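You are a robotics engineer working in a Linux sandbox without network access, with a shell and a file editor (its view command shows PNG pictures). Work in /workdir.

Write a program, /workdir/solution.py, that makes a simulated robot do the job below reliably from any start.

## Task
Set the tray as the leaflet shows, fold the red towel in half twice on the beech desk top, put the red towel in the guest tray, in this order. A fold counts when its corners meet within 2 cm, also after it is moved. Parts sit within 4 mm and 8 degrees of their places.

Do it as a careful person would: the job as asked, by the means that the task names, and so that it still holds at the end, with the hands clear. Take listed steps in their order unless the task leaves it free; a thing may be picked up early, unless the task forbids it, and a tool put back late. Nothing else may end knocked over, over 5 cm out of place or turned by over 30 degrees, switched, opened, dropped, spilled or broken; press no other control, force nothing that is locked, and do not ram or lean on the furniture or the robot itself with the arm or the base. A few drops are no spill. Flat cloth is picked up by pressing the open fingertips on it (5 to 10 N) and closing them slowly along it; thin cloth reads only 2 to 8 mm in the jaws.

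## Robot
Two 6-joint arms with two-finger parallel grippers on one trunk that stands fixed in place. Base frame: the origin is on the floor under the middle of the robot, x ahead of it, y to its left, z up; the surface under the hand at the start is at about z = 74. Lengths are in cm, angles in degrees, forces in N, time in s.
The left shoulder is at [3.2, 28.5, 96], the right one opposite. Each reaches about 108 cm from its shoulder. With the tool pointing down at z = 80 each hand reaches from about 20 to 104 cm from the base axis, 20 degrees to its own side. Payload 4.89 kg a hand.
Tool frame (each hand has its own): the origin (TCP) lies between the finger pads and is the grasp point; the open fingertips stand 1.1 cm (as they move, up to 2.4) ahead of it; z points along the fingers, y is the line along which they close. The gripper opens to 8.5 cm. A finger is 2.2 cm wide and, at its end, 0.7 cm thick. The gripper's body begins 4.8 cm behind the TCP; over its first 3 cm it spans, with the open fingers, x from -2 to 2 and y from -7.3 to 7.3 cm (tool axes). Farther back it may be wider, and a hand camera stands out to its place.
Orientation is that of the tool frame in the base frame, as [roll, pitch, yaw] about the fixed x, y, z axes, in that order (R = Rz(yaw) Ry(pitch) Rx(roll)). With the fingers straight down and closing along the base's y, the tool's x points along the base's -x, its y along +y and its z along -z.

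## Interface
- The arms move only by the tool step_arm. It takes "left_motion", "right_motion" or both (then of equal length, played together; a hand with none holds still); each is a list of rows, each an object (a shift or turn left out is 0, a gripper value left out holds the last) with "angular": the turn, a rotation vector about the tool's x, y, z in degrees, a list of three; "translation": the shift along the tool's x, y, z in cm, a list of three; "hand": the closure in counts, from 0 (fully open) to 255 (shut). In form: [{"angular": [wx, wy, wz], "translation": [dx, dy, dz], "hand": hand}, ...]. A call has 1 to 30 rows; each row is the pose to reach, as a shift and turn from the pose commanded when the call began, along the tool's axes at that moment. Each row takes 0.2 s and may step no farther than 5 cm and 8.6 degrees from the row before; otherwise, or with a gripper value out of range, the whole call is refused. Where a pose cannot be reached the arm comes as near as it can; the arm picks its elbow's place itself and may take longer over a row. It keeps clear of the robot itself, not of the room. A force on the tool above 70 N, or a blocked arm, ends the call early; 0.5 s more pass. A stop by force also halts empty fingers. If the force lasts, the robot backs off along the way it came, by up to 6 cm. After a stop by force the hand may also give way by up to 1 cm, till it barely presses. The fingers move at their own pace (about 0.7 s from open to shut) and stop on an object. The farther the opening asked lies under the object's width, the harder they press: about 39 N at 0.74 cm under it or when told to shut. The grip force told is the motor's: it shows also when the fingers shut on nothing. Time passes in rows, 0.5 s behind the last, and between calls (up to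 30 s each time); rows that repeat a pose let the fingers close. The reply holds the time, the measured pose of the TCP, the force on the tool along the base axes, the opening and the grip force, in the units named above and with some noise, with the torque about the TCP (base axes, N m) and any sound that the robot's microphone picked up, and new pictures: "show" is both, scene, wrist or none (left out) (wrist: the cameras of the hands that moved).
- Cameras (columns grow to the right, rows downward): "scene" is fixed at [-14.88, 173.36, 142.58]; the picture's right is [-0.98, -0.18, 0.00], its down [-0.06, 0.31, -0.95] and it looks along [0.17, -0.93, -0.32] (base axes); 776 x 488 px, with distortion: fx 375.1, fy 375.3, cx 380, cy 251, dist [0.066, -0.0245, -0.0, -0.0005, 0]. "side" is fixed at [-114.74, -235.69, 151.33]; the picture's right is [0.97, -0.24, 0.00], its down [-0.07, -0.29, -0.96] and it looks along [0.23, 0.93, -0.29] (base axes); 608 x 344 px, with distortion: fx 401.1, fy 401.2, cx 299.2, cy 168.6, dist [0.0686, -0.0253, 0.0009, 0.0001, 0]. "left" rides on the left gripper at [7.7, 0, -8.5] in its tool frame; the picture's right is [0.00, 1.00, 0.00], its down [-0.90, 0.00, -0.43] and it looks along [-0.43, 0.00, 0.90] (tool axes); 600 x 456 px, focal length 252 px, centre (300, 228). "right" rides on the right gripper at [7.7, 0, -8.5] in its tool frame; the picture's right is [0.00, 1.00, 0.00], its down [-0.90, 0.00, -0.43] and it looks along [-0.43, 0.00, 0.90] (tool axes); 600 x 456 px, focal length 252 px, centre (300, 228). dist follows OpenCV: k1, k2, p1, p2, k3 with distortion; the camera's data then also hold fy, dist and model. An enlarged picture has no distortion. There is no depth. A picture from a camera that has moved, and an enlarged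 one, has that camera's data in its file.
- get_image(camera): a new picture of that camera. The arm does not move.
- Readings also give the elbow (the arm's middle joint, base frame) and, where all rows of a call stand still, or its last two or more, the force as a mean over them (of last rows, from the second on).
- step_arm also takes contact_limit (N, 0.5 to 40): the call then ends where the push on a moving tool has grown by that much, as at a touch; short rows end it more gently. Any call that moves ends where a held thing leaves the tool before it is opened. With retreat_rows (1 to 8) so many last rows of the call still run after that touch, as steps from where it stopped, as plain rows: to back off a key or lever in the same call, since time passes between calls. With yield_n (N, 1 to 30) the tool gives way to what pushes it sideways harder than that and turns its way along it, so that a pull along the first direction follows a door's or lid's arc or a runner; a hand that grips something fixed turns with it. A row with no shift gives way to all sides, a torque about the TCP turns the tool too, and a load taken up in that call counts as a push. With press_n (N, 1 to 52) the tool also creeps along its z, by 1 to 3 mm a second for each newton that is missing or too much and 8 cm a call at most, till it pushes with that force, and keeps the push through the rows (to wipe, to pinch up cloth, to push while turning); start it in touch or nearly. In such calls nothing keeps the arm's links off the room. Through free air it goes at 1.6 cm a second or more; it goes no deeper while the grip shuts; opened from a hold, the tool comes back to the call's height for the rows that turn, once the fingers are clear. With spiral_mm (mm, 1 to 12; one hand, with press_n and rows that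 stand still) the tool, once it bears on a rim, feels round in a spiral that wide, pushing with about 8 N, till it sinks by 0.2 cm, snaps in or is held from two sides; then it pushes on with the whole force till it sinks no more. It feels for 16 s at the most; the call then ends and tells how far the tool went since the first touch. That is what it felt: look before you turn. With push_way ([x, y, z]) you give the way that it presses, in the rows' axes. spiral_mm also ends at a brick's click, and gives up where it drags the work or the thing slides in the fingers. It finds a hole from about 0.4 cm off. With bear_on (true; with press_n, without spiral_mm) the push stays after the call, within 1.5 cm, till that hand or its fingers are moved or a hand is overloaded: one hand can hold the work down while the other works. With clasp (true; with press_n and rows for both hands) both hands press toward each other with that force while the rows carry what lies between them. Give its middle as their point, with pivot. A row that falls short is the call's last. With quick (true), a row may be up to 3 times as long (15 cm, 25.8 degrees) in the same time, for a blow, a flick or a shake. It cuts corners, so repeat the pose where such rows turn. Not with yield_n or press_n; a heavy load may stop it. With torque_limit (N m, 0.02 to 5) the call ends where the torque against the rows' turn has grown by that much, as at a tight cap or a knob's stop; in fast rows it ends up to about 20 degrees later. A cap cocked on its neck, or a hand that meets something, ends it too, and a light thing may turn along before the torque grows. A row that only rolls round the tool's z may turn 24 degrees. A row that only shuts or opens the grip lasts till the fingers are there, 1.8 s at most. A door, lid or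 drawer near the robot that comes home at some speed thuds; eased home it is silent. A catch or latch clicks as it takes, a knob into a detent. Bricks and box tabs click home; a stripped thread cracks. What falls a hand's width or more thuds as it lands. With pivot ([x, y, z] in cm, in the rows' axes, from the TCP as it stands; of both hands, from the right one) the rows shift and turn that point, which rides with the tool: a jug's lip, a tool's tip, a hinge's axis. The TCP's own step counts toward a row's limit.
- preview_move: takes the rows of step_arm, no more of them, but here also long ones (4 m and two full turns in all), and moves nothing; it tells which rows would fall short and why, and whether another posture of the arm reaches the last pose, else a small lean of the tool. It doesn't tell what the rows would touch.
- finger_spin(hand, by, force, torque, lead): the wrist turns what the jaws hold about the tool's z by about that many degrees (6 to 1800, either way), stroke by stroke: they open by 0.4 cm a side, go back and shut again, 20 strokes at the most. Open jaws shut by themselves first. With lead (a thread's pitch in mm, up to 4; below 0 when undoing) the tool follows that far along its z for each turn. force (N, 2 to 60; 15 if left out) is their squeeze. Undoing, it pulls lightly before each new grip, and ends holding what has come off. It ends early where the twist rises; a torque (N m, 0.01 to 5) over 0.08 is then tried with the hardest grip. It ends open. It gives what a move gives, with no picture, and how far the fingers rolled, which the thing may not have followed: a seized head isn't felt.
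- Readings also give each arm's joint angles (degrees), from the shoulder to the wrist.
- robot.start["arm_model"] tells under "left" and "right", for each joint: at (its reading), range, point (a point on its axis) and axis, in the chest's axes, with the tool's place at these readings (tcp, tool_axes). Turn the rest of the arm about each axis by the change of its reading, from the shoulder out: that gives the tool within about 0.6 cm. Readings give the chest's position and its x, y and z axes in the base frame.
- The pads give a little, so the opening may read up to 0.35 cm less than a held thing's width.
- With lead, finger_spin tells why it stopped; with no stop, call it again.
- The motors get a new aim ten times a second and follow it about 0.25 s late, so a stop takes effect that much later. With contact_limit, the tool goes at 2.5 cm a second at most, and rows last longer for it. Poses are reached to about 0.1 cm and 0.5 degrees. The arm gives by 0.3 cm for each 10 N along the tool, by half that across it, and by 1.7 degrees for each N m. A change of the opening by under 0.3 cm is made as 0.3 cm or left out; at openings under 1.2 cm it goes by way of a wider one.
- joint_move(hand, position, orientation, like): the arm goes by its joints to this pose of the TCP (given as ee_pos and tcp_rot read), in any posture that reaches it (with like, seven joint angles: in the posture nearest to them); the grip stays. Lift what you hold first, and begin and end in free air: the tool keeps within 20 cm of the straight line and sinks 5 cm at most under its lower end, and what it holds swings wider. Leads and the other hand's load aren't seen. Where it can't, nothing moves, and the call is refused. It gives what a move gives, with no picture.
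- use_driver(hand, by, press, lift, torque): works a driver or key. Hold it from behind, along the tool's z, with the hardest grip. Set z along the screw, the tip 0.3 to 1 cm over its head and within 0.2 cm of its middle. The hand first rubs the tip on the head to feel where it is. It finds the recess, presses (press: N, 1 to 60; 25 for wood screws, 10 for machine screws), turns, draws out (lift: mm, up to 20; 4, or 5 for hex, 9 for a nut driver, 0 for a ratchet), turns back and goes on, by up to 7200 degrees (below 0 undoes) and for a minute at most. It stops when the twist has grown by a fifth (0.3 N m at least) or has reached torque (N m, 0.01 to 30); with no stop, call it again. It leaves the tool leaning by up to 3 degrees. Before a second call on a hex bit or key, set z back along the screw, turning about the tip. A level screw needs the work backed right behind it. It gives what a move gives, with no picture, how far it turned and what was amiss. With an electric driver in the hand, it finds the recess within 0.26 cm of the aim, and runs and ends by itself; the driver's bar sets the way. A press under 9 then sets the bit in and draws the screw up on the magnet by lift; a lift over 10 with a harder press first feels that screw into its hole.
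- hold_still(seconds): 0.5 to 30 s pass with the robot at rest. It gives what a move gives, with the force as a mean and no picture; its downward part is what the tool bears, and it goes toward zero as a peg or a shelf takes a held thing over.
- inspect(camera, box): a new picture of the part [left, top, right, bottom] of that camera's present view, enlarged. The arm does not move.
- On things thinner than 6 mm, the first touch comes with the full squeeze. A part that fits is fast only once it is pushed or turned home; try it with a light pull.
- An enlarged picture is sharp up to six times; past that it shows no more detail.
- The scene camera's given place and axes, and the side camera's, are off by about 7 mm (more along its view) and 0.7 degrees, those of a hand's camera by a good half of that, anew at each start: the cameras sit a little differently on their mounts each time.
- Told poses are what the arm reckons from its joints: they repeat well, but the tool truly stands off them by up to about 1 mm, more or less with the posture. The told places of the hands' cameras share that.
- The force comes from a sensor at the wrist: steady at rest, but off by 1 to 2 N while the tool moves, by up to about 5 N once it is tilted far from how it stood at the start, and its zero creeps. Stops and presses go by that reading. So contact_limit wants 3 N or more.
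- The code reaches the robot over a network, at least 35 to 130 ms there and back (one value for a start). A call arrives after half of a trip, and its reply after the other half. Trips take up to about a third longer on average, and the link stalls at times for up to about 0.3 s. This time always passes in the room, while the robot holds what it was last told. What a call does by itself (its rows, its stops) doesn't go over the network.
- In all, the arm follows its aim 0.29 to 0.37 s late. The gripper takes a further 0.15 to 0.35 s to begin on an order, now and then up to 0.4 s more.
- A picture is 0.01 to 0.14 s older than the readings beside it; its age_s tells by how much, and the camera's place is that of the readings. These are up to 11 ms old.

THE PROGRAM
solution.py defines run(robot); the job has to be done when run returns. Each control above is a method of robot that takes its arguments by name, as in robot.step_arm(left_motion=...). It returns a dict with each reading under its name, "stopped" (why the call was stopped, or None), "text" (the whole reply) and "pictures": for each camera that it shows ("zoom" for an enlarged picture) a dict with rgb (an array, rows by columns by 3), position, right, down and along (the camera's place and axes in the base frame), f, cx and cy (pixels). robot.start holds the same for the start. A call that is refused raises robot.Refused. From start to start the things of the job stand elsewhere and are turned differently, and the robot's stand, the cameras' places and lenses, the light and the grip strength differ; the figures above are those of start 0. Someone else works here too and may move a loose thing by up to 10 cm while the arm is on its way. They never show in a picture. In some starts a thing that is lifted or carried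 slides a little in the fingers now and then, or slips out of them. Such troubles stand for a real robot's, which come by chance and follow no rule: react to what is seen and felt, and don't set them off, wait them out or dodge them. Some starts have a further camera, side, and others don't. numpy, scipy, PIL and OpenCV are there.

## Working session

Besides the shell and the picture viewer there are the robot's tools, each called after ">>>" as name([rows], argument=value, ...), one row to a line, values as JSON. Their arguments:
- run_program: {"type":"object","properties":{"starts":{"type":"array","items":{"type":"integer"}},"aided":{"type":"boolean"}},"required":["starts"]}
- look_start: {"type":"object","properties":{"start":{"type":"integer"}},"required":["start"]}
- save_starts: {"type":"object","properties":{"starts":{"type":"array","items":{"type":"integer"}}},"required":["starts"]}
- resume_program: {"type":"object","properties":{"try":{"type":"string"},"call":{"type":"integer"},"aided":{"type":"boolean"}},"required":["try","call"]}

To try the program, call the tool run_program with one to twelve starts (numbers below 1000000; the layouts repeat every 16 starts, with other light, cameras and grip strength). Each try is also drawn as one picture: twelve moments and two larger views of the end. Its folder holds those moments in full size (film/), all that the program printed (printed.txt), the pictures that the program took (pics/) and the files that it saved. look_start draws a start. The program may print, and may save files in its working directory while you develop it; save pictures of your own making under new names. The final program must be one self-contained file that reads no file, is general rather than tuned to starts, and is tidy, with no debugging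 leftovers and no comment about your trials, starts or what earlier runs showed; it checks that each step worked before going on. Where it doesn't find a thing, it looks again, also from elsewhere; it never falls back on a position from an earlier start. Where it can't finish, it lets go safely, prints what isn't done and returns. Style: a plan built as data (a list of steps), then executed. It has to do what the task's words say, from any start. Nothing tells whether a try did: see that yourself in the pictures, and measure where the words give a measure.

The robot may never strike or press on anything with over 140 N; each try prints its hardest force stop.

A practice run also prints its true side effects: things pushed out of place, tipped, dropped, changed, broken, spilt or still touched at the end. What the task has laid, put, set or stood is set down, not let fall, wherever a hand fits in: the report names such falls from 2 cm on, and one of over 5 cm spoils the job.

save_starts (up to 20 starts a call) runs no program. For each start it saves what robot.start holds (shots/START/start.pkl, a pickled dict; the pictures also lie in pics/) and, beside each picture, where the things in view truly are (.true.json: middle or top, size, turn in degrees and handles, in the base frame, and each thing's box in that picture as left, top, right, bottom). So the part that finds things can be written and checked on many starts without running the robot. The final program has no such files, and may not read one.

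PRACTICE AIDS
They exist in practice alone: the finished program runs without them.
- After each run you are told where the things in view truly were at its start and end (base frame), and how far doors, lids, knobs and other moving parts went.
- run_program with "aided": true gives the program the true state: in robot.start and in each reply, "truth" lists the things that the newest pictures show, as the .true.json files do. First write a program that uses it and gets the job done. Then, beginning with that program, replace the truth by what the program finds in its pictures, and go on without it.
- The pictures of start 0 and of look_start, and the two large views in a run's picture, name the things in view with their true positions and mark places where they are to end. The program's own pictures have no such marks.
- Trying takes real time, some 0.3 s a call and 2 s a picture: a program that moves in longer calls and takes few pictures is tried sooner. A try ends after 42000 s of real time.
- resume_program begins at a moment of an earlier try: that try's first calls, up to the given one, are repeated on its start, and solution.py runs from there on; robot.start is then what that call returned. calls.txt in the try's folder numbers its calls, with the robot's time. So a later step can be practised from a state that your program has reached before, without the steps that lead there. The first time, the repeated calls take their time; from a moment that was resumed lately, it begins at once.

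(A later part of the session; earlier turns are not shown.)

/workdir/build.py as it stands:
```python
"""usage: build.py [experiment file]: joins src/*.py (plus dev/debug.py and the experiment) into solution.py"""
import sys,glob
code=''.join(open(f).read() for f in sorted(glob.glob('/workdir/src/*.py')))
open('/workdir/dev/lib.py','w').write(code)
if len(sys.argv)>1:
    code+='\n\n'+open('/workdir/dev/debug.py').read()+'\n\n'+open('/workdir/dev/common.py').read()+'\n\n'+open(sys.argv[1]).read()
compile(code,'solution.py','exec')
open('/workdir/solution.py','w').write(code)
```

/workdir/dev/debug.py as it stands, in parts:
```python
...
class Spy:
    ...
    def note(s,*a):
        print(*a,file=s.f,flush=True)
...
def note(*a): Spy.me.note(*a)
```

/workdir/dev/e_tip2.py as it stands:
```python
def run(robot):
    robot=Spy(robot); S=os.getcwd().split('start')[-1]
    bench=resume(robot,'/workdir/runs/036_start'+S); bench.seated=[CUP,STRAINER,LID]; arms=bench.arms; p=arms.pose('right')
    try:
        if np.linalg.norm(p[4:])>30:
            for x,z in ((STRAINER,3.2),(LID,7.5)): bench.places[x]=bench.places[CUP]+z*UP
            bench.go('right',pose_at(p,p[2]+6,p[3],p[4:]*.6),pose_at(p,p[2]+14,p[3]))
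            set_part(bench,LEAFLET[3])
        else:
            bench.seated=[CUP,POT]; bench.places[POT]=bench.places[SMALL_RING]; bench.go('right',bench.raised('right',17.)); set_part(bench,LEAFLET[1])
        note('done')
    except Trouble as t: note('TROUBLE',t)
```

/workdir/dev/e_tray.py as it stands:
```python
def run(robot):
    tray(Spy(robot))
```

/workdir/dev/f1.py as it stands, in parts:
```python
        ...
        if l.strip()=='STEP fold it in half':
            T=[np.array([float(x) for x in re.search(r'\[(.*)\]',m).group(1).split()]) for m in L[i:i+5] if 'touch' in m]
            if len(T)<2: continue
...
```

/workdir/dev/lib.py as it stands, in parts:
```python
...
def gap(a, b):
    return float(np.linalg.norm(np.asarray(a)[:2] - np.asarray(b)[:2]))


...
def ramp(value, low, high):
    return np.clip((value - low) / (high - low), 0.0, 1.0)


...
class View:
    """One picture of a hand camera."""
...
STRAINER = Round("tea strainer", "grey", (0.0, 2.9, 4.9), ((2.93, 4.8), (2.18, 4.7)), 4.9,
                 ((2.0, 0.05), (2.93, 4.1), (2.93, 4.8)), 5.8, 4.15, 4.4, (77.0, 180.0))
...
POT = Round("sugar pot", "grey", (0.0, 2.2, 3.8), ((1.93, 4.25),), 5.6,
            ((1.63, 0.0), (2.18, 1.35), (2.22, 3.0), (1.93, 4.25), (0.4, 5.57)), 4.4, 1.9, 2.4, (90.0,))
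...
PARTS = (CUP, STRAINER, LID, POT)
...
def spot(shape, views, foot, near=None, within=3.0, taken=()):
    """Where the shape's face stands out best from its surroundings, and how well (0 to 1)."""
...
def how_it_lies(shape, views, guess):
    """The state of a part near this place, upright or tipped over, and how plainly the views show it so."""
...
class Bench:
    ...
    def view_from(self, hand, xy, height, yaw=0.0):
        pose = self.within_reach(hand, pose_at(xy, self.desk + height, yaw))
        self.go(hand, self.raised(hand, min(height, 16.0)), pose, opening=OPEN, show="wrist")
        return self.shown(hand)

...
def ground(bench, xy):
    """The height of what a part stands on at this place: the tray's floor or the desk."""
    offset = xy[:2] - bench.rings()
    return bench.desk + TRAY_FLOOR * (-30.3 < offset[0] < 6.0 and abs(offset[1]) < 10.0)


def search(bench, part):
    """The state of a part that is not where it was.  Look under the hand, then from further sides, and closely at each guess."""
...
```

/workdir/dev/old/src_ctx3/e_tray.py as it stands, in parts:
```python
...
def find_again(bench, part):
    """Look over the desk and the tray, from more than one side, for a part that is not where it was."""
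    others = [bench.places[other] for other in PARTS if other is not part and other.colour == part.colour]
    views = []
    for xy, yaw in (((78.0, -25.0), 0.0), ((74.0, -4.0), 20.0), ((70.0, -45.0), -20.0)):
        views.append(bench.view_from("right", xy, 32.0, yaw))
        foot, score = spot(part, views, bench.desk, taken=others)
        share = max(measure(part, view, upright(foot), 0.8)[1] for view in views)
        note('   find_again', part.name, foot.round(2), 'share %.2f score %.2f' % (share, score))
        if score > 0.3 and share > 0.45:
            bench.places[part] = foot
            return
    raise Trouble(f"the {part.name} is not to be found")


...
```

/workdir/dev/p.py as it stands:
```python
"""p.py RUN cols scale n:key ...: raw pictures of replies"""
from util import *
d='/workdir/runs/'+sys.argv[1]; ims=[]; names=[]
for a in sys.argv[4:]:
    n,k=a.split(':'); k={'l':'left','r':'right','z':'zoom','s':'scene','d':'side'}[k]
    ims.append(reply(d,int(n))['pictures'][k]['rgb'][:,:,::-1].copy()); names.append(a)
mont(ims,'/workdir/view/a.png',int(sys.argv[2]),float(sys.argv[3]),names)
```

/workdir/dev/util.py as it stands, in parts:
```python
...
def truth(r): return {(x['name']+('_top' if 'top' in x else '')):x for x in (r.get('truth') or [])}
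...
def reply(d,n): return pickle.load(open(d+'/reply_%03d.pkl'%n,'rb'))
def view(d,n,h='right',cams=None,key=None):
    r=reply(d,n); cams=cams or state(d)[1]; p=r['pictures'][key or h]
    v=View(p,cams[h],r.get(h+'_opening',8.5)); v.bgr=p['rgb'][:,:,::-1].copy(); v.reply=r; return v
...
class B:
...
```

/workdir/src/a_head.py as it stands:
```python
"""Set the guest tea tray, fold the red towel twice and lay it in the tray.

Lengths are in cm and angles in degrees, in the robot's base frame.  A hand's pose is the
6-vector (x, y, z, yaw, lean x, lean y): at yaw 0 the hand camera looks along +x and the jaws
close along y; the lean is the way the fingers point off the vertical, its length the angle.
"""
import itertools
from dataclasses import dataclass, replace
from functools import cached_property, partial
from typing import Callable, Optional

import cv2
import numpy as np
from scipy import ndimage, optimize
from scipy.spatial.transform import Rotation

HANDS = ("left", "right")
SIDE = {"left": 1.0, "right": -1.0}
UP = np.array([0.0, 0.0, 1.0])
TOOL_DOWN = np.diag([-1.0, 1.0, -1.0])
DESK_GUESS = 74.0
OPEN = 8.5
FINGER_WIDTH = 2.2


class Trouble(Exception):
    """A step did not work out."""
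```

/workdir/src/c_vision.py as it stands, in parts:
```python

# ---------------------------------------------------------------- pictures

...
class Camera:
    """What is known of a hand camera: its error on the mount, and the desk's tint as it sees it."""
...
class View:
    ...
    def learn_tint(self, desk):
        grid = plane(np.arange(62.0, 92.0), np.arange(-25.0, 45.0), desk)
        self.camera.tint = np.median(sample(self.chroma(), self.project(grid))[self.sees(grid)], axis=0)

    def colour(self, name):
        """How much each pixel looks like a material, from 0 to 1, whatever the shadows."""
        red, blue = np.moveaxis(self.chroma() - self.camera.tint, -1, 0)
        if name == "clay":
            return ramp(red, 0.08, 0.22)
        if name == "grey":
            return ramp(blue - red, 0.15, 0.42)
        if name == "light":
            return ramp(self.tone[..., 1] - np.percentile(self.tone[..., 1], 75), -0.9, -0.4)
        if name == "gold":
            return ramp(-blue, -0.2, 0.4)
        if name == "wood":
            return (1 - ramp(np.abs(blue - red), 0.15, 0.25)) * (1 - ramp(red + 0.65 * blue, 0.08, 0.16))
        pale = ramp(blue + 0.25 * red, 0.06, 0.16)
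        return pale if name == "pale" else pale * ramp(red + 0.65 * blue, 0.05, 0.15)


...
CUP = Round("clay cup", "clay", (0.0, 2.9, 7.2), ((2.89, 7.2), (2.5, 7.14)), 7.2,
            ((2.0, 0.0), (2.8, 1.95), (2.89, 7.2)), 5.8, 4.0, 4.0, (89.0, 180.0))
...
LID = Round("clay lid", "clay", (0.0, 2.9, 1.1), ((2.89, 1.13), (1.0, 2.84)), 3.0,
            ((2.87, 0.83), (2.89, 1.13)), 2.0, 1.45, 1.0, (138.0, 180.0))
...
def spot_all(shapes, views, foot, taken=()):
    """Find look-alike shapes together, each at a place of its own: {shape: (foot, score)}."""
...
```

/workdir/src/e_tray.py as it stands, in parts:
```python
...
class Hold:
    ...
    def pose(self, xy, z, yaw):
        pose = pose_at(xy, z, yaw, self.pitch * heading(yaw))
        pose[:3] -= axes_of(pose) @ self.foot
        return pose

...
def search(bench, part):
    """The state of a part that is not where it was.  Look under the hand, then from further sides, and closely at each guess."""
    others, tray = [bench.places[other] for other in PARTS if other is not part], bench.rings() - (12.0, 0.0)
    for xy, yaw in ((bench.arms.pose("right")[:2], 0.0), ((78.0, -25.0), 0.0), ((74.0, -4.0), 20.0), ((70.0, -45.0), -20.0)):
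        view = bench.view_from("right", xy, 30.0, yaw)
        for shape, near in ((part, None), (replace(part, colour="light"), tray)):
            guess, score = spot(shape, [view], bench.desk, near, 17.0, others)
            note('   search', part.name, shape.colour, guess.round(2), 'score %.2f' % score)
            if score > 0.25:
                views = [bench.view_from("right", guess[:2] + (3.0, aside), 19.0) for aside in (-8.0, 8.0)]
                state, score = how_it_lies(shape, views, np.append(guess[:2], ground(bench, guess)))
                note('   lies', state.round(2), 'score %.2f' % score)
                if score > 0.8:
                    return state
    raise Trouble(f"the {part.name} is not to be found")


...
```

```bash
cd /workdir; for d in runs/048_start60 runs/049_start54 runs/050_start60; do grep -v "^#\|towel \[\[\|held\|between\|seat error" $d/log.txt | cut -c1-120; grep "left the tool\|blocked\|out of reach" $d/log.txt | cut -c1-200; cat $d/printed.txt; echo; done
```

```text
   sight sugar pot [ 63.71 -30.32  74.04] was [ 64.06 -23.46  74.04] share 0.24 score 0.28
   search sugar pot grey [ 72.25 -10.75  74.04] score 0.74
   lies [ 74.09 -11.99  76.26  57.85 -68.94] score 1.02
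   tip_up [ 72.4  -9.9  77.5 -50.   14.1 -16.8] [ 7.130e+01 -1.000e-01  7.720e+01  1.721e+02  5.650e+01 -7.800e+00]
   search sugar pot grey [72.   -0.25 74.04] score 0.63
   lies [72.06 -0.19 74.04  0.    0.  ] score 1.01
   sight sugar pot [72.11 -0.17 74.04] was [72.06 -0.19 74.04] share 0.80 score 0.73
   sight small ring [ 92.09 -35.43  74.54] was [ 92.13 -35.49  74.54] share 0.70 score 0.50
   sight small ring [ 92.06 -35.4   74.54] was [ 92.09 -35.43  74.54] share 0.70 score 0.52
   seated? sugar pot [0.08 0.   0.   0.   0.  ] 0.59 [ 0.22 -0.15 -0.05  1.81 -1.97] 0.66
done
once more: the sugar pot is not where it was

   sight sugar pot [ 73.68 -30.26  74.02] was [ 79.16 -23.65  74.02] share 0.31 score 0.40
   search sugar pot grey [ 99.   -32.25  74.02] score 0.52
   lies [ 99.24 -30.49  76.74 -15.63  88.63] score 0.88
   search sugar pot grey [ 99.5  -32.75  74.02] score 0.56
   lies [ 97.6  -31.15  76.74 -68.94  57.85] score 0.87
   search sugar pot grey [ 99.25 -33.    74.02] score 0.57
   lies [ 98.89 -31.12  76.74 -15.63  88.63] score 0.91
   search sugar pot grey [ 99.25 -33.25  74.02] score 0.57
   lies [ 99.43 -30.97  76.74   0.    90.  ] score 0.89
   search sugar pot grey [ 99.25 -33.5   74.02] score 0.55
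   lies [ 98.89 -31.08  76.74 -15.63  88.63] score 0.87
   search sugar pot grey [ 99.25 -33.25  74.02] score 0.56
   lies [ 99.31 -30.91  76.74   0.    90.  ] score 0.88
TROUBLE the sugar pot could not be seated
once more: the sugar pot is not where it was
once more: the sugar pot is not in the jaws
once more: the sugar pot is not in the jaws
once more: the sugar pot is not in the jaws
once more: the sugar pot is not in the jaws
once more: the sugar pot is not in the jaws
once more: the sugar pot is not in the jaws

   sight tea strainer [ 86.37 -14.54  74.04] was [90.76 -7.41 74.04] share 0.28 score 0.31
   search tea strainer grey [ 86.   -44.5   74.04] score 0.40
   lies [ 86.18 -39.36  76.47 -49.49  58.99] score 0.61
   search tea strainer light [ 73.87 -42.98  74.04] score 0.50
   lies [ 74.87 -49.33  76.47  38.5  -66.68] score 0.47
   search tea strainer grey [ 86.5  -16.75  74.04] score 0.48
   lies [ 86.02 -14.49  75.97 -49.49  58.99] score 0.67
   search tea strainer light [ 73.62 -32.98  74.04] score 0.61
   lies [ 75.98 -32.62  76.47  77.     0.  ] score 1.02
   tip_up [ 71.5 -32.6  78.5  -0.   22.   -0. ] [ 71.5   0.4  78.8 172.5  54.5  -7.2]
   search tea strainer grey [72.5   0.25 74.04] score 0.98
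   lies [72.56  0.13 74.04  0.    0.  ] score 1.44
   sight tea strainer [7.249e+01 7.000e-02 7.404e+01] was [72.56  0.13 74.04] share 0.85 score 0.96
   sight clay cup [ 92.07 -44.8   74.54] was [ 92.11 -44.86  74.54] share 0.49 score 0.74
   seated? tea strainer [0.02 0.11 0.   0.   0.  ] 0.74 [0.03 0.15 0.02 0.44 0.63] 0.72
done
once more: the tea strainer is not where it was
```

```bash
cd /workdir/dev && cat > t31.py <<'E'
from util import *
import lib
old=View.colour
def colour(s,name):
    if name.startswith('steel'):
        lo,hi=map(float,name.split(':')[1:]); return old(s,'grey')*ramp(s.tone[...,1]-np.percentile(s.tone[...,1],75),lo,hi)
    return old(s,name)
View.colour=colour
for d in ['037_start54','038_start60','041_start54','042_start60','043_start54','048_start60','049_start54','050_start60']:
    D='/workdir/runs/'+d; L=open(D+'/log.txt').read().split('\n'); ns=[]; cnt=0; b=B(D)
    for l in L:
        m=re.match(r'#(\d+) ',l)
        if m: ns.append(int(m[1]))
        if 'search' in l and cnt<3:
            part=POT if 'pot' in l else STRAINER
            if ' light' not in l: sv=ns[-1]
            g=np.array([float(x) for x in re.search(r'\[(.*)\]',l)[1].split()])
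        if 'lies' in l and cnt<(4 if '050' in d else 2):
            cnt+=1; vs=[view(D,n) for n in ns[-2:]]; V=view(D,sv); T={**truth(V.reply),**truth(vs[0].reply)}; t=T.get(part.name,{}); g[2]=ground(b,g)
            out=[]
            for c in ('grey','steel:-0.9:-0.4','steel:-1.1:-0.6'):
                sh=replace(part,colour=c); st,sc=how_it_lies(sh,vs,g); p,s2=spot(sh,[V],74.,taken=[np.array(T[x.name]['centre']) for x in PARTS if x is not part and x.name in T])
                out.append('%.2f t%3.0f spot %s %.2f'%(sc,np.linalg.norm(st[3:]),p[:2].round(),s2))
            print(d[:3],part.name[:5],g[:2].round(),'true',t.get('centre'),t.get('tilt'),' | '.join(out))
E
cd ..; python build.py dev/e_tip2.py; cd dev; python t31.py; python p.py 049_start54 3 .8 4:r 5:r 6:r
```

```text
037 tea s [89. -9.] true [89.4, -8.7, 76.5] 77 0.94 t 77 spot [89. -9.] 0.70 | 0.88 t 77 spot [89. -9.] 0.68 | 0.93 t 77 spot [89. -9.] 0.69
038 tea s [90. -6.] true [90.1, -4.1, 76.4] 180 1.15 t180 spot [90. -6.] 0.61 | 1.05 t180 spot [90. -6.] 0.58 | 1.09 t180 spot [90. -6.] 0.61
041 tea s [89. -9.] true [89.4, -8.7, 76.5] 77 0.94 t 77 spot [89. -9.] 0.70 | 0.88 t 77 spot [89. -9.] 0.68 | 0.92 t 77 spot [89. -9.] 0.70
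041 tea s [70. -3.] true [70.2, -3.0, 76.4] 0 1.47 t  0 spot [70. -3.] 0.97 | 1.20 t  0 spot [70. -3.] 0.85 | 1.33 t  0 spot [70. -3.] 0.90
042 tea s [89. -8.] true [89.4, -6.2, 76.4] 180 1.22 t180 spot [89. -8.] 0.65 | 1.11 t180 spot [89. -8.] 0.62 | 1.17 t180 spot [89. -8.] 0.65
042 tea s [66.  2.] true [65.5, 1.5, 76.4] 0 1.42 t  0 spot [66.  2.] 0.96 | 1.24 t  0 spot [66.  2.] 0.93 | 1.33 t  0 spot [66.  2.] 0.95
043 tea s [90. -9.] true [90.1, -8.8, 76.5] 77 1.02 t 77 spot [90. -9.] 0.71 | 0.97 t 77 spot [90. -9.] 0.69 | 1.00 t 77 spot [90. -9.] 0.70
043 tea s [71. 11.] true [71.4, 12.5, 76.4] 180 1.52 t180 spot [71. 11.] 0.80 | 1.25 t180 spot [71. 11.] 0.79 | 1.34 t180 spot [71. 11.] 0.80
048 sugar [ 72. -11.] true [72.2, -10.0, 76.2] 90 1.02 t 90 spot [ 72. -11.] 0.74 | 1.02 t 90 spot [ 72. -11.] 0.74 | 1.02 t 90 spot [ 72. -11.] 0.74
048 sugar [72. -0.] true [72.0, -0.2, 76.8] 0 1.01 t  0 spot [72. -0.] 0.63 | 1.01 t  0 spot [72. -0.] 0.63 | 1.01 t  0 spot [72. -0.] 0.63
049 sugar [ 99. -32.] true [79.4, -40.9, 76.7] 90 0.88 t 90 spot [ 99. -32.] 0.52 | 0.74 t 90 spot [ 80. -42.] 0.74 | 0.75 t 90 spot [ 80. -42.] 0.68
049 sugar [100. -33.] true [79.4, -40.9, 76.7] 90 0.87 t 90 spot [100. -33.] 0.56 | 0.76 t 90 spot [ 80. -42.] 0.72 | 0.76 t 90 spot [ 80. -42.] 0.68
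050 tea s [ 86. -44.] true [73.5, -32.9, 77.0] 77 0.61 t 77 spot [ 86. -44.] 0.40 | 0.65 t 77 spot [ 74. -43.] 0.46 | 0.66 t 77 spot [ 74. -32.] 0.53
050 tea s [ 74. -43.] true [73.5, -32.9, 77.0] 77 0.47 t 77 spot [ 86. -44.] 0.40 | 0.49 t 77 spot [ 74. -43.] 0.46 | 0.47 t 77 spot [ 74. -32.] 0.53
050 tea s [ 86. -17.] true [73.5, -32.9, 77.0] 77 0.67 t 77 spot [ 65. -46.] 0.38 | 0.67 t 77 spot [ 74. -32.] 0.69 | 0.67 t 77 spot [ 74. -32.] 0.74
050 tea s [ 86. -17.] true [73.5, -32.9, 77.0] 77 0.72 t 77 spot [ 65. -46.] 0.38 | 0.73 t 77 spot [ 74. -32.] 0.69 | 0.73 t 77 spot [ 74. -32.] 0.74
```

View /workdir/view/a.png

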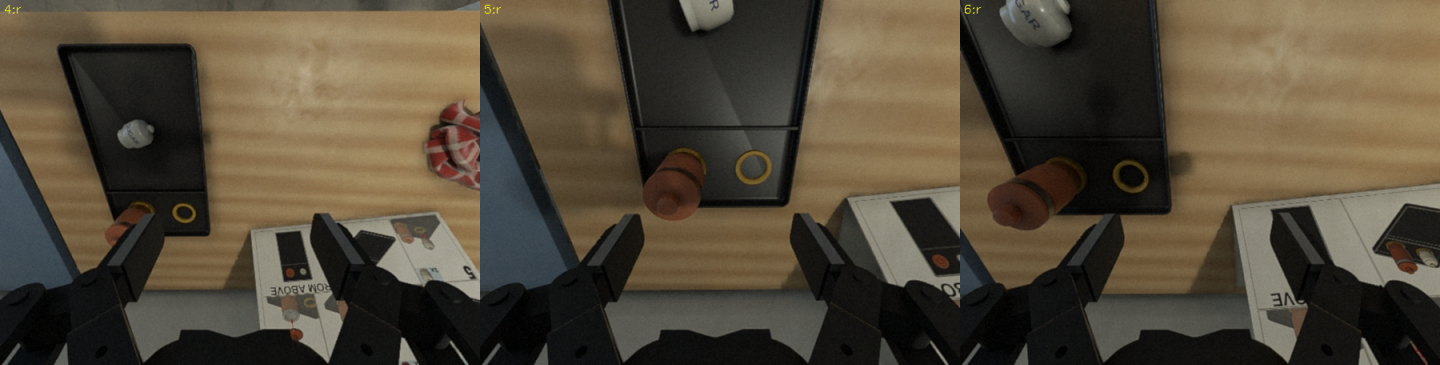

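```bash
cd /workdir && python - <<'E'
p='/workdir/src/c_vision.py'; s=open(p).read()
s=s.replace('''        if name == "light":
            return ramp(self.tone[..., 1] - np.percentile(self.tone[..., 1], 75), -0.9, -0.4)
''','')
s=s.replace('''            return ramp(blue - red, 0.15, 0.42)
''','''            return ramp(blue - red, 0.15, 0.42) * ramp(self.tone[..., 1] - np.percentile(self.tone[..., 1], 75), -1.1, -0.6)
''')
open(p,'w').write(s)
p='/workdir/src/a_head.py'; s=open(p).read()
s=s.replace('import dataclass, replace','import dataclass'); open(p,'w').write(s)
p='/workdir/src/e_tray.py'; s=open(p).read()
a=s.index('    others, tray ='); b=s.index('    raise Trouble(f"the {part.name} is not to be found")')
s=s[:a]+'''    others = [bench.places[other] for other in PARTS if other is not part and other.colour == part.colour]
    for xy, yaw in ((bench.arms.pose("right")[:2], 0.0), ((78.0, -25.0), 0.0), ((74.0, -4.0), 20.0), ((70.0, -45.0), -20.0)):
        guess, score = spot(part, [bench.view_from("right", xy, 30.0, yaw)], bench.desk, taken=others)
        note('   search', part.name, guess.round(2), 'score %.2f' % score)
        if score > 0.25:
            views = [bench.view_from("right", guess[:2] + (3.0, aside), 19.0) for aside in (-8.0, 8.0)]
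            state, score = how_it_lies(part, views, np.append(guess[:2], ground(bench, guess)))
            note('   lies', state.round(2), 'score %.2f' % score)
            if score > 0.8:
                return state
'''+s[b:]
open(p,'w').write(s)
E
python build.py dev/e_tip2.py; cd dev; python - <<'E'
from util import *
for d in sorted(glob.glob('/workdir/runs/0[013][23568]_*')):
    try: r=reply(d,1); st,cams=state(d)
    except Exception as e: continue
    if 'left' not in r['pictures'] or 'right' not in r['pictures']: continue
    cams={h:Camera() for h in HANDS}; vs=[View(r['pictures'][h],cams[h],8.5) for h in HANDS]
    for v in vs: v.learn_tint(74.)
    T=truth(r); F=spot_all((CUP,LID),vs,74.); F.update(spot_all((STRAINER,POT),vs,74.,taken=[p for p,_ in F.values()]))
    print(d[-11:],' '.join('%.1f/%.2f'%(gap(F[x][0],T[x.name]['centre']),F[x][1]) if x.name in T else '-' for x in (STRAINER,POT)),end=' | ')
E
```

```text
/006_start0 - - | 006_start14 - - | 006_start15 - - | /006_start2 - - | /006_start5 - - | /006_start6 - - | 008_start16 0.2/0.60 0.2/0.75 | 008_start18 0.7/0.56 0.8/0.75 | 008_start21 0.3/0.67 0.3/0.73 | 008_start22 0.4/0.54 0.3/0.78 | 008_start27 0.6/0.64 0.9/0.77 | 008_start29 0.1/0.66 0.2/0.78 | 013_start33 0.8/0.46 0.4/0.56 | 013_start37 0.9/0.51 0.6/0.53 | 013_start38 0.6/0.57 0.8/0.72 | 013_start42 0.2/0.52 0.4/0.70 | 013_start46 0.3/0.56 0.5/0.60 | 013_start47 0.4/0.55 0.1/0.70 | 015_start48 0.7/0.65 0.8/0.77 | 015_start49 0.8/0.43 0.3/0.52 | 015_start50 0.7/0.68 0.3/0.79 | 015_start51 0.1/0.65 0.4/0.75 | 015_start54 0.6/0.45 0.8/0.58 | 015_start63 0.6/0.55 0.7/0.65 | 032_start48 0.7/0.65 0.8/0.77 | 032_start49 0.8/0.44 0.4/0.53 | 032_start50 0.7/0.68 0.3/0.79 | 032_start51 0.1/0.66 0.4/0.76 | 032_start54 0.6/0.43 0.8/0.59 | 032_start63 0.6/0.55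 0.7/0.65 | 033_start52 0.5/0.48 0.5/0.63 | 033_start53 0.2/0.58 0.1/0.76 | 033_start55 0.2/0.52 0.6/0.64 | 033_start56 19.3/0.48 0.4/0.78 | 033_start57 0.6/0.60 0.5/0.77 | 033_start58 0.9/0.57 1.1/0.66 | 035_start52 0.5/0.49 0.5/0.63 | 035_start53 0.2/0.58 0.1/0.76 | 035_start55 0.2/0.52 0.6/0.64 | 035_start56 19.3/0.48 0.4/0.78 | 035_start57 0.6/0.60 0.5/0.77 | 035_start58 0.9/0.57 1.1/0.66 | 036_start52 0.5/0.49 0.5/0.64 | 036_start54 0.6/0.45 0.8/0.58 | 036_start58 0.9/0.56 1.1/0.66 | 036_start59 0.2/0.59 0.4/0.64 | 036_start60 0.4/0.60 0.6/0.74 | 036_start61 0.5/0.53 0.3/0.69 | 
```

```bash
cd /workdir && python - <<'E'
p='/workdir/src/c_vision.py'; s=open(p).read()
s=s.replace('''            return ramp(blue - red, 0.15, 0.42) * ramp(self.tone[..., 1] - np.percentile(self.tone[..., 1], 75), -1.1, -0.6)
''','''            return ramp(blue - red, 0.15, 0.42)
        if name == "light grey":
            return self.colour("grey") * ramp(self.tone[..., 1] - np.percentile(self.tone[..., 1], 75), -1.1, -0.6)
''')
open(p,'w').write(s)
p='/workdir/src/a_head.py'; s=open(p).read()
s=s.replace('import dataclass','import dataclass, replace'); open(p,'w').write(s)
p='/workdir/src/e_tray.py'; s=open(p).read()
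s=s.replace('''other.colour == part.colour]
    for xy, yaw in ((bench''','''other.colour == part.colour]
    part = replace(part, colour=part.colour.replace("grey", "light grey"))  # it may lie on the dark grey tray
    for xy, yaw in ((bench''')
open(p,'w').write(s)
E
python build.py dev/e_tip2.py; cd dev; python - <<'E'
from util import *
for d in sorted(glob.glob('/workdir/runs/0[13][356]_*')):
    try: r=reply(d,1); st,cams=state(d)
    except Exception as e: continue
    cams={h:Camera() for h in HANDS}; vs=[View(r['pictures'][h],cams[h],8.5) for h in HANDS]
    for v in vs: v.learn_tint(74.)
    T=truth(r); F=spot_all((CUP,LID),vs,74.); F.update(spot_all((STRAINER,POT),vs,74.,taken=[p for p,_ in F.values()]))
    print(d[-2:],' '.join('%.1f/%.2f'%(gap(F[x][0],T[x.name]['centre']),F[x][1]) if x.name in T else '-' for x in (STRAINER,POT)),end=' | ')
E
sh rep2.sh 036_start52 036_start58 036_start59 036_start61
```

```text
33 0.4/0.71 0.4/0.56 | 37 0.8/0.63 0.6/0.53 | 38 0.6/0.84 0.8/0.72 | 42 0.2/0.88 0.4/0.70 | 46 0.3/0.81 0.5/0.60 | 47 0.4/0.80 0.1/0.69 | 48 0.7/0.92 0.8/0.77 | 49 0.4/0.65 0.3/0.52 | 50 0.7/0.89 0.3/0.79 | 51 0.1/0.86 0.3/0.69 | 54 0.6/0.80 0.8/0.58 | 63 0.6/0.85 0.7/0.65 | == 036_start52
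STEP smooth its corners|clamped [0.19, 0.19]|str 38.4|#118|27.5 27.3 / 39.4 39.0 d 47.8 48.0 all 47.99|flat? 1.00 [27.3 38.9] short [-0.4 0.5 0.5 0.]
STEP fold it in half|pinched [0.23, 0.23]|str 24.8|#131|27.8 27.5 / 0.4 1.5 d 27.2 28.0 all 27.98|folded? 0.490 [66.5 5.7] [19.4 27.] 11.5 [19.5 19.1 27.3] even 0.65
STEP fold it in half again|overhang 3.00|clamped [0.27]|#152|1.9 1.3 / 0.2 0.8 d 1.3 1.9 all 1.93|folded? 0.242 [68.5 -0.7] [19.2 13.5] 14.8 [19.4 19.4 13.5] even 0.59
STEP lay it in the tray|overhang -2.92|slide [68.9 4.] [-3.1 -0.] -16.8|#157|2.3 1.3 / 0.7 0.8 d 1.6 1.9 all 2.29|overhang 2.56|clamped [0.46]|#168|2.5 1.2 / 0.9 0.9 d 1.8 1.9 all 2.49|stowed? [11. 8.25]|folded? 0.232 [72.8 -39.6] [18.9 13.] 8.6 [20.3 19.2 13.6] even 0.52|

== 036_start58
STEP smooth its corners|clamped [0.21, 0.21]|str 38.5|#110|27.4 27.4 / 39.1 39.6 d 48.3 47.7 all 48.26|flat? 1.00 [27.2 39.2] short [0.6 -0. 0.3 0.2]
STEP fold it in half|pinched [0.23, 0.23]|str 24.6|#122|27.6 27.8 / 1.2 1.1 d 28.6 26.9 all 28.56|folded? 0.508 [66.6 5.6] [19.6 27.7] 12.3 [19.5 19.4 28.3] even 0.64
STEP fold it in half again|overhang 3.10|clamped [0.29]|#143|1.7 0.6 / 1.0 0.8 d 1.4 0.7 all 1.74|folded? 0.243 [68.2 -1.3] [19.2 13.5] 12.2 [19.6 19. 13.7] even 0.66
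STEP lay it in the tray|overhang -2.93|slide [68.8 3.3] [-3.6 -0.] -14.2|#148|0.7 0.6 / 0.8 0.8 d 1.0 0.8 all 1.00|overhang 2.16|slide [66. 3.5] [-0.5 -0.] -3.8|#153|1.0 0.8 / 0.9 0.8 d 1.2 1.0 all 1.24|overhang 2.59|clamped [0.44]|#164|1.1 0.8 / 1.1 0.5 d 1.3 0.7 all 1.25|stowed? [11.25 8.75]|folded? 0.235 [72.4 -39.8] [17.6 13.9] 4.0 [18.9 16. 14.9] even 0.51|SETBACK the towel does not lie as it should|#170|1.1 0.8 / 1.1 0.5 d 1.3 0.7 all 1.25|folded? 0.244 [72.5 -39.7] [18. 14.2] 4.0 [19.3 16.3 15.3] even 0.51|flat? 0.24 [18. 14.2] short [11.7 13. 11.5 14.2]
STEP spread the towel out|

== 036_start59
STEP smooth its corners|clamped [0.2, 0.2]|str 38.4|#150|26.8 27.7 / 39.1 39.4 d 48.0 47.6 all 47.96|flat? 0.99 [27.1 38.8] short [0.1 0.6 0.2 0.4]
STEP fold it in half|pinched [0.24, 0.24]|str 24.4|#162|27.6 27.9 / 0.8 0.5 d 28.0 27.5 all 27.99|folded? 0.504 [66.8 5.6] [19.6 27.5] 12.0 [19.8 19.4 27.6] even 0.66
STEP fold it in half again|overhang 3.48|clamped [0.28]|#183|1.0 1.0 / 0.2 0.4 d 0.9 0.9 all 1.00|folded? 0.250 [68.1 -0.8] [19.3 13.7] 16.5 [19.6 19.2 13.6] even 0.62
STEP lay it in the tray|overhang -2.99|slide [68.4 4.] [-2.7 -0.] -18.5|#188|0.8 0.9 / 0.4 0.4 d 0.7 0.8 all 0.94|overhang 2.25|slide [66. 3.8] [-0.3 -0.] -4.2|#193|1.2 1.2 / 0.5 0.5 d 1.1 1.2 all 1.24|overhang 2.70|clamped [0.64]|#204|0.4 1.2 / 0.7 0.6 d 0.5 0.8 all 1.22|stowed? [10. 8.25]|folded? 0.257 [74.3 -35.3] [19.9 13.7] 2.9 [20.1 19.6 13.5] even 0.56|

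== 036_start61
STEP smooth its corners|clamped [0.21, 0.21]|str 38.2|#116|27.5 26.6 / 39.4 38.6 d 47.6 47.3 all 47.64|flat? 0.99 [27.1 39.] short [0.2 1. 0.6 0.2]
STEP fold it in half|pinched [0.25, 0.25]|str 24.6|#128|27.6 26.6 / 0.6 1.4 d 27.2 27.0 all 27.62|folded? 0.491 [66.3 5.7] [19.4 27.1] 11.0 [19.7 19.1 27.] even 0.65
STEP fold it in half again|overhang 3.24|clamped [0.29]|#149|0.9 0.6 / 0.2 0.7 d 0.7 0.8 all 0.93|folded? 0.240 [68.1 -1.3] [19.3 13.2] 7.7 [19.4 19.1 13.3] even 0.66
STEP lay it in the tray|overhang -2.41|slide [69.1 3.2] [-4. -0.] -9.7|#154|1.0 0.6 / 0.2 0.5 d 0.7 0.8 all 1.00|overhang 1.44|slide [65.9 3.4] [-0.6 -0.] -7.7|#159|1.2 0.5 / 0.3 0.6 d 0.7 0.9 all 1.19|overhang 1.91|slide [65.8 3.6] [-0.4 -0.] -5.9|#164|1.5 0.7 / 0.2 0.7 d 0.9 1.3 all 1.53|overhang 2.46|slide [65.7 3.7] [-0.3 -0.] -3.2|#169|1.8 0.9 / 0.4 0.7 d 1.2 1.6 all 1.85|SETBACK the towel's corners do not jut out over the desk's edge|#175|1.8 0.9 / 0.4 0.7 d 1.2 1.6 all 1.85|folded? 0.243 [64.1 -0.5] [19.3 13.5] -0.1 [19.3 19.5 13.1] even 0.66
STEP lay it in the tray|overhang 2.70|clamped [0.51]|#186|1.8 0.8 / 0.5 0.6 d 1.3 1.4 all 1.85|stowed? [10.5 8.75]|folded? 0.222 [73.1 -34.5] [18. 12.6] 5.9 [20.1 16.8 14.2] even 0.58|
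Traceback (most recent call last):
  File "<stdin>", line 5, in <module>
KeyError: 'left'
```

>>> resume_program(try="045_start54", call=52, aided=true)

```text
start 54: the program ran to its end; ended at 212 s after 29 calls; force stops 0; side effects: none; picture: runs/051_start54/film.png
truly, at the start (base frame, cm): clay cup middle [89.5, -15.3, 77.6], turned 175.0 degrees; tea strainer middle [89.2, -4.9, 76.4], turned 32.0 degrees; clay lid middle [69.2, -18.0, 75.5], turned -125.0 degrees; sugar pot middle [79.1, -23.5, 76.8], turned -153.0 degrees; red towel middle [81.5, 23.8, 75.7], its own corners [[74.1, 16.3, 74.1], [84.9, 15.6, 74.1], [86.3, 40.2, 74.1], [69.9, 29.2, 74.1]], 37% lying open; beech desk top top [92.8, -6.0, 74.0], turned -90.0 degrees; guest tray top [79.0, -40.5, 74.5], turned -90.0 degrees; guest tray middle [84.6, -40.5, 75.0], turned -90.0 degrees
truly, at the end (base frame, cm): clay cup middle [97.1, -45.1, 78.1], turned -154.0 degrees; tea strainer middle [97.2, -45.2, 80.1], turned 31.0 degrees; clay lid middle [97.2, -45.3, 83.4], turned -124.0 degrees; sugar pot middle [97.1, -35.5, 77.3], turned -108.0 degrees; red towel middle [81.5, 23.8, 75.7], its own corners [[74.1, 16.3, 74.1], [84.9, 15.6, 74.1], [86.3, 40.2, 74.1], [69.9, 29.2, 74.1]], 37% lying open; beech desk top top [92.8, -6.0, 74.0], turned -90.0 degrees; guest tray top [79.0, -40.5, 74.5], turned -90.0 degrees; guest tray middle [84.6, -40.5, 75.0], turned -90.0 degrees; guest tray leaflet middle [109.4, 1.2, 87.3], turned -83.0 degrees
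once more: the sugar pot is not where it was
```

```bash
cd /workdir && ls && wc -l src/* && cat build.py
```

```text
build.py
dev
mont.py
pics
runs
shots
solution.py
src
start0
truths.py
view
   27 src/a_head.py
  195 src/b_motion.py
  312 src/c_vision.py
  137 src/d_bench.py
  299 src/e_tray.py
  149 src/f_cloth.py
  557 src/g_towel.py
   74 src/h_plan.py
 1750 total
"""usage: build.py [experiment file]: joins src/*.py (plus dev/debug.py and the experiment) into solution.py"""
import sys,glob
code=''.join(open(f).read() for f in sorted(glob.glob('/workdir/src/*.py')))
open('/workdir/dev/lib.py','w').write(code)
if len(sys.argv)>1:
    code+='\n\n'+open('/workdir/dev/debug.py').read()+'\n\n'+open('/workdir/dev/common.py').read()+'\n\n'+open(sys.argv[1]).read()
compile(code,'solution.py','exec')
open('/workdir/solution.py','w').write(code)
```

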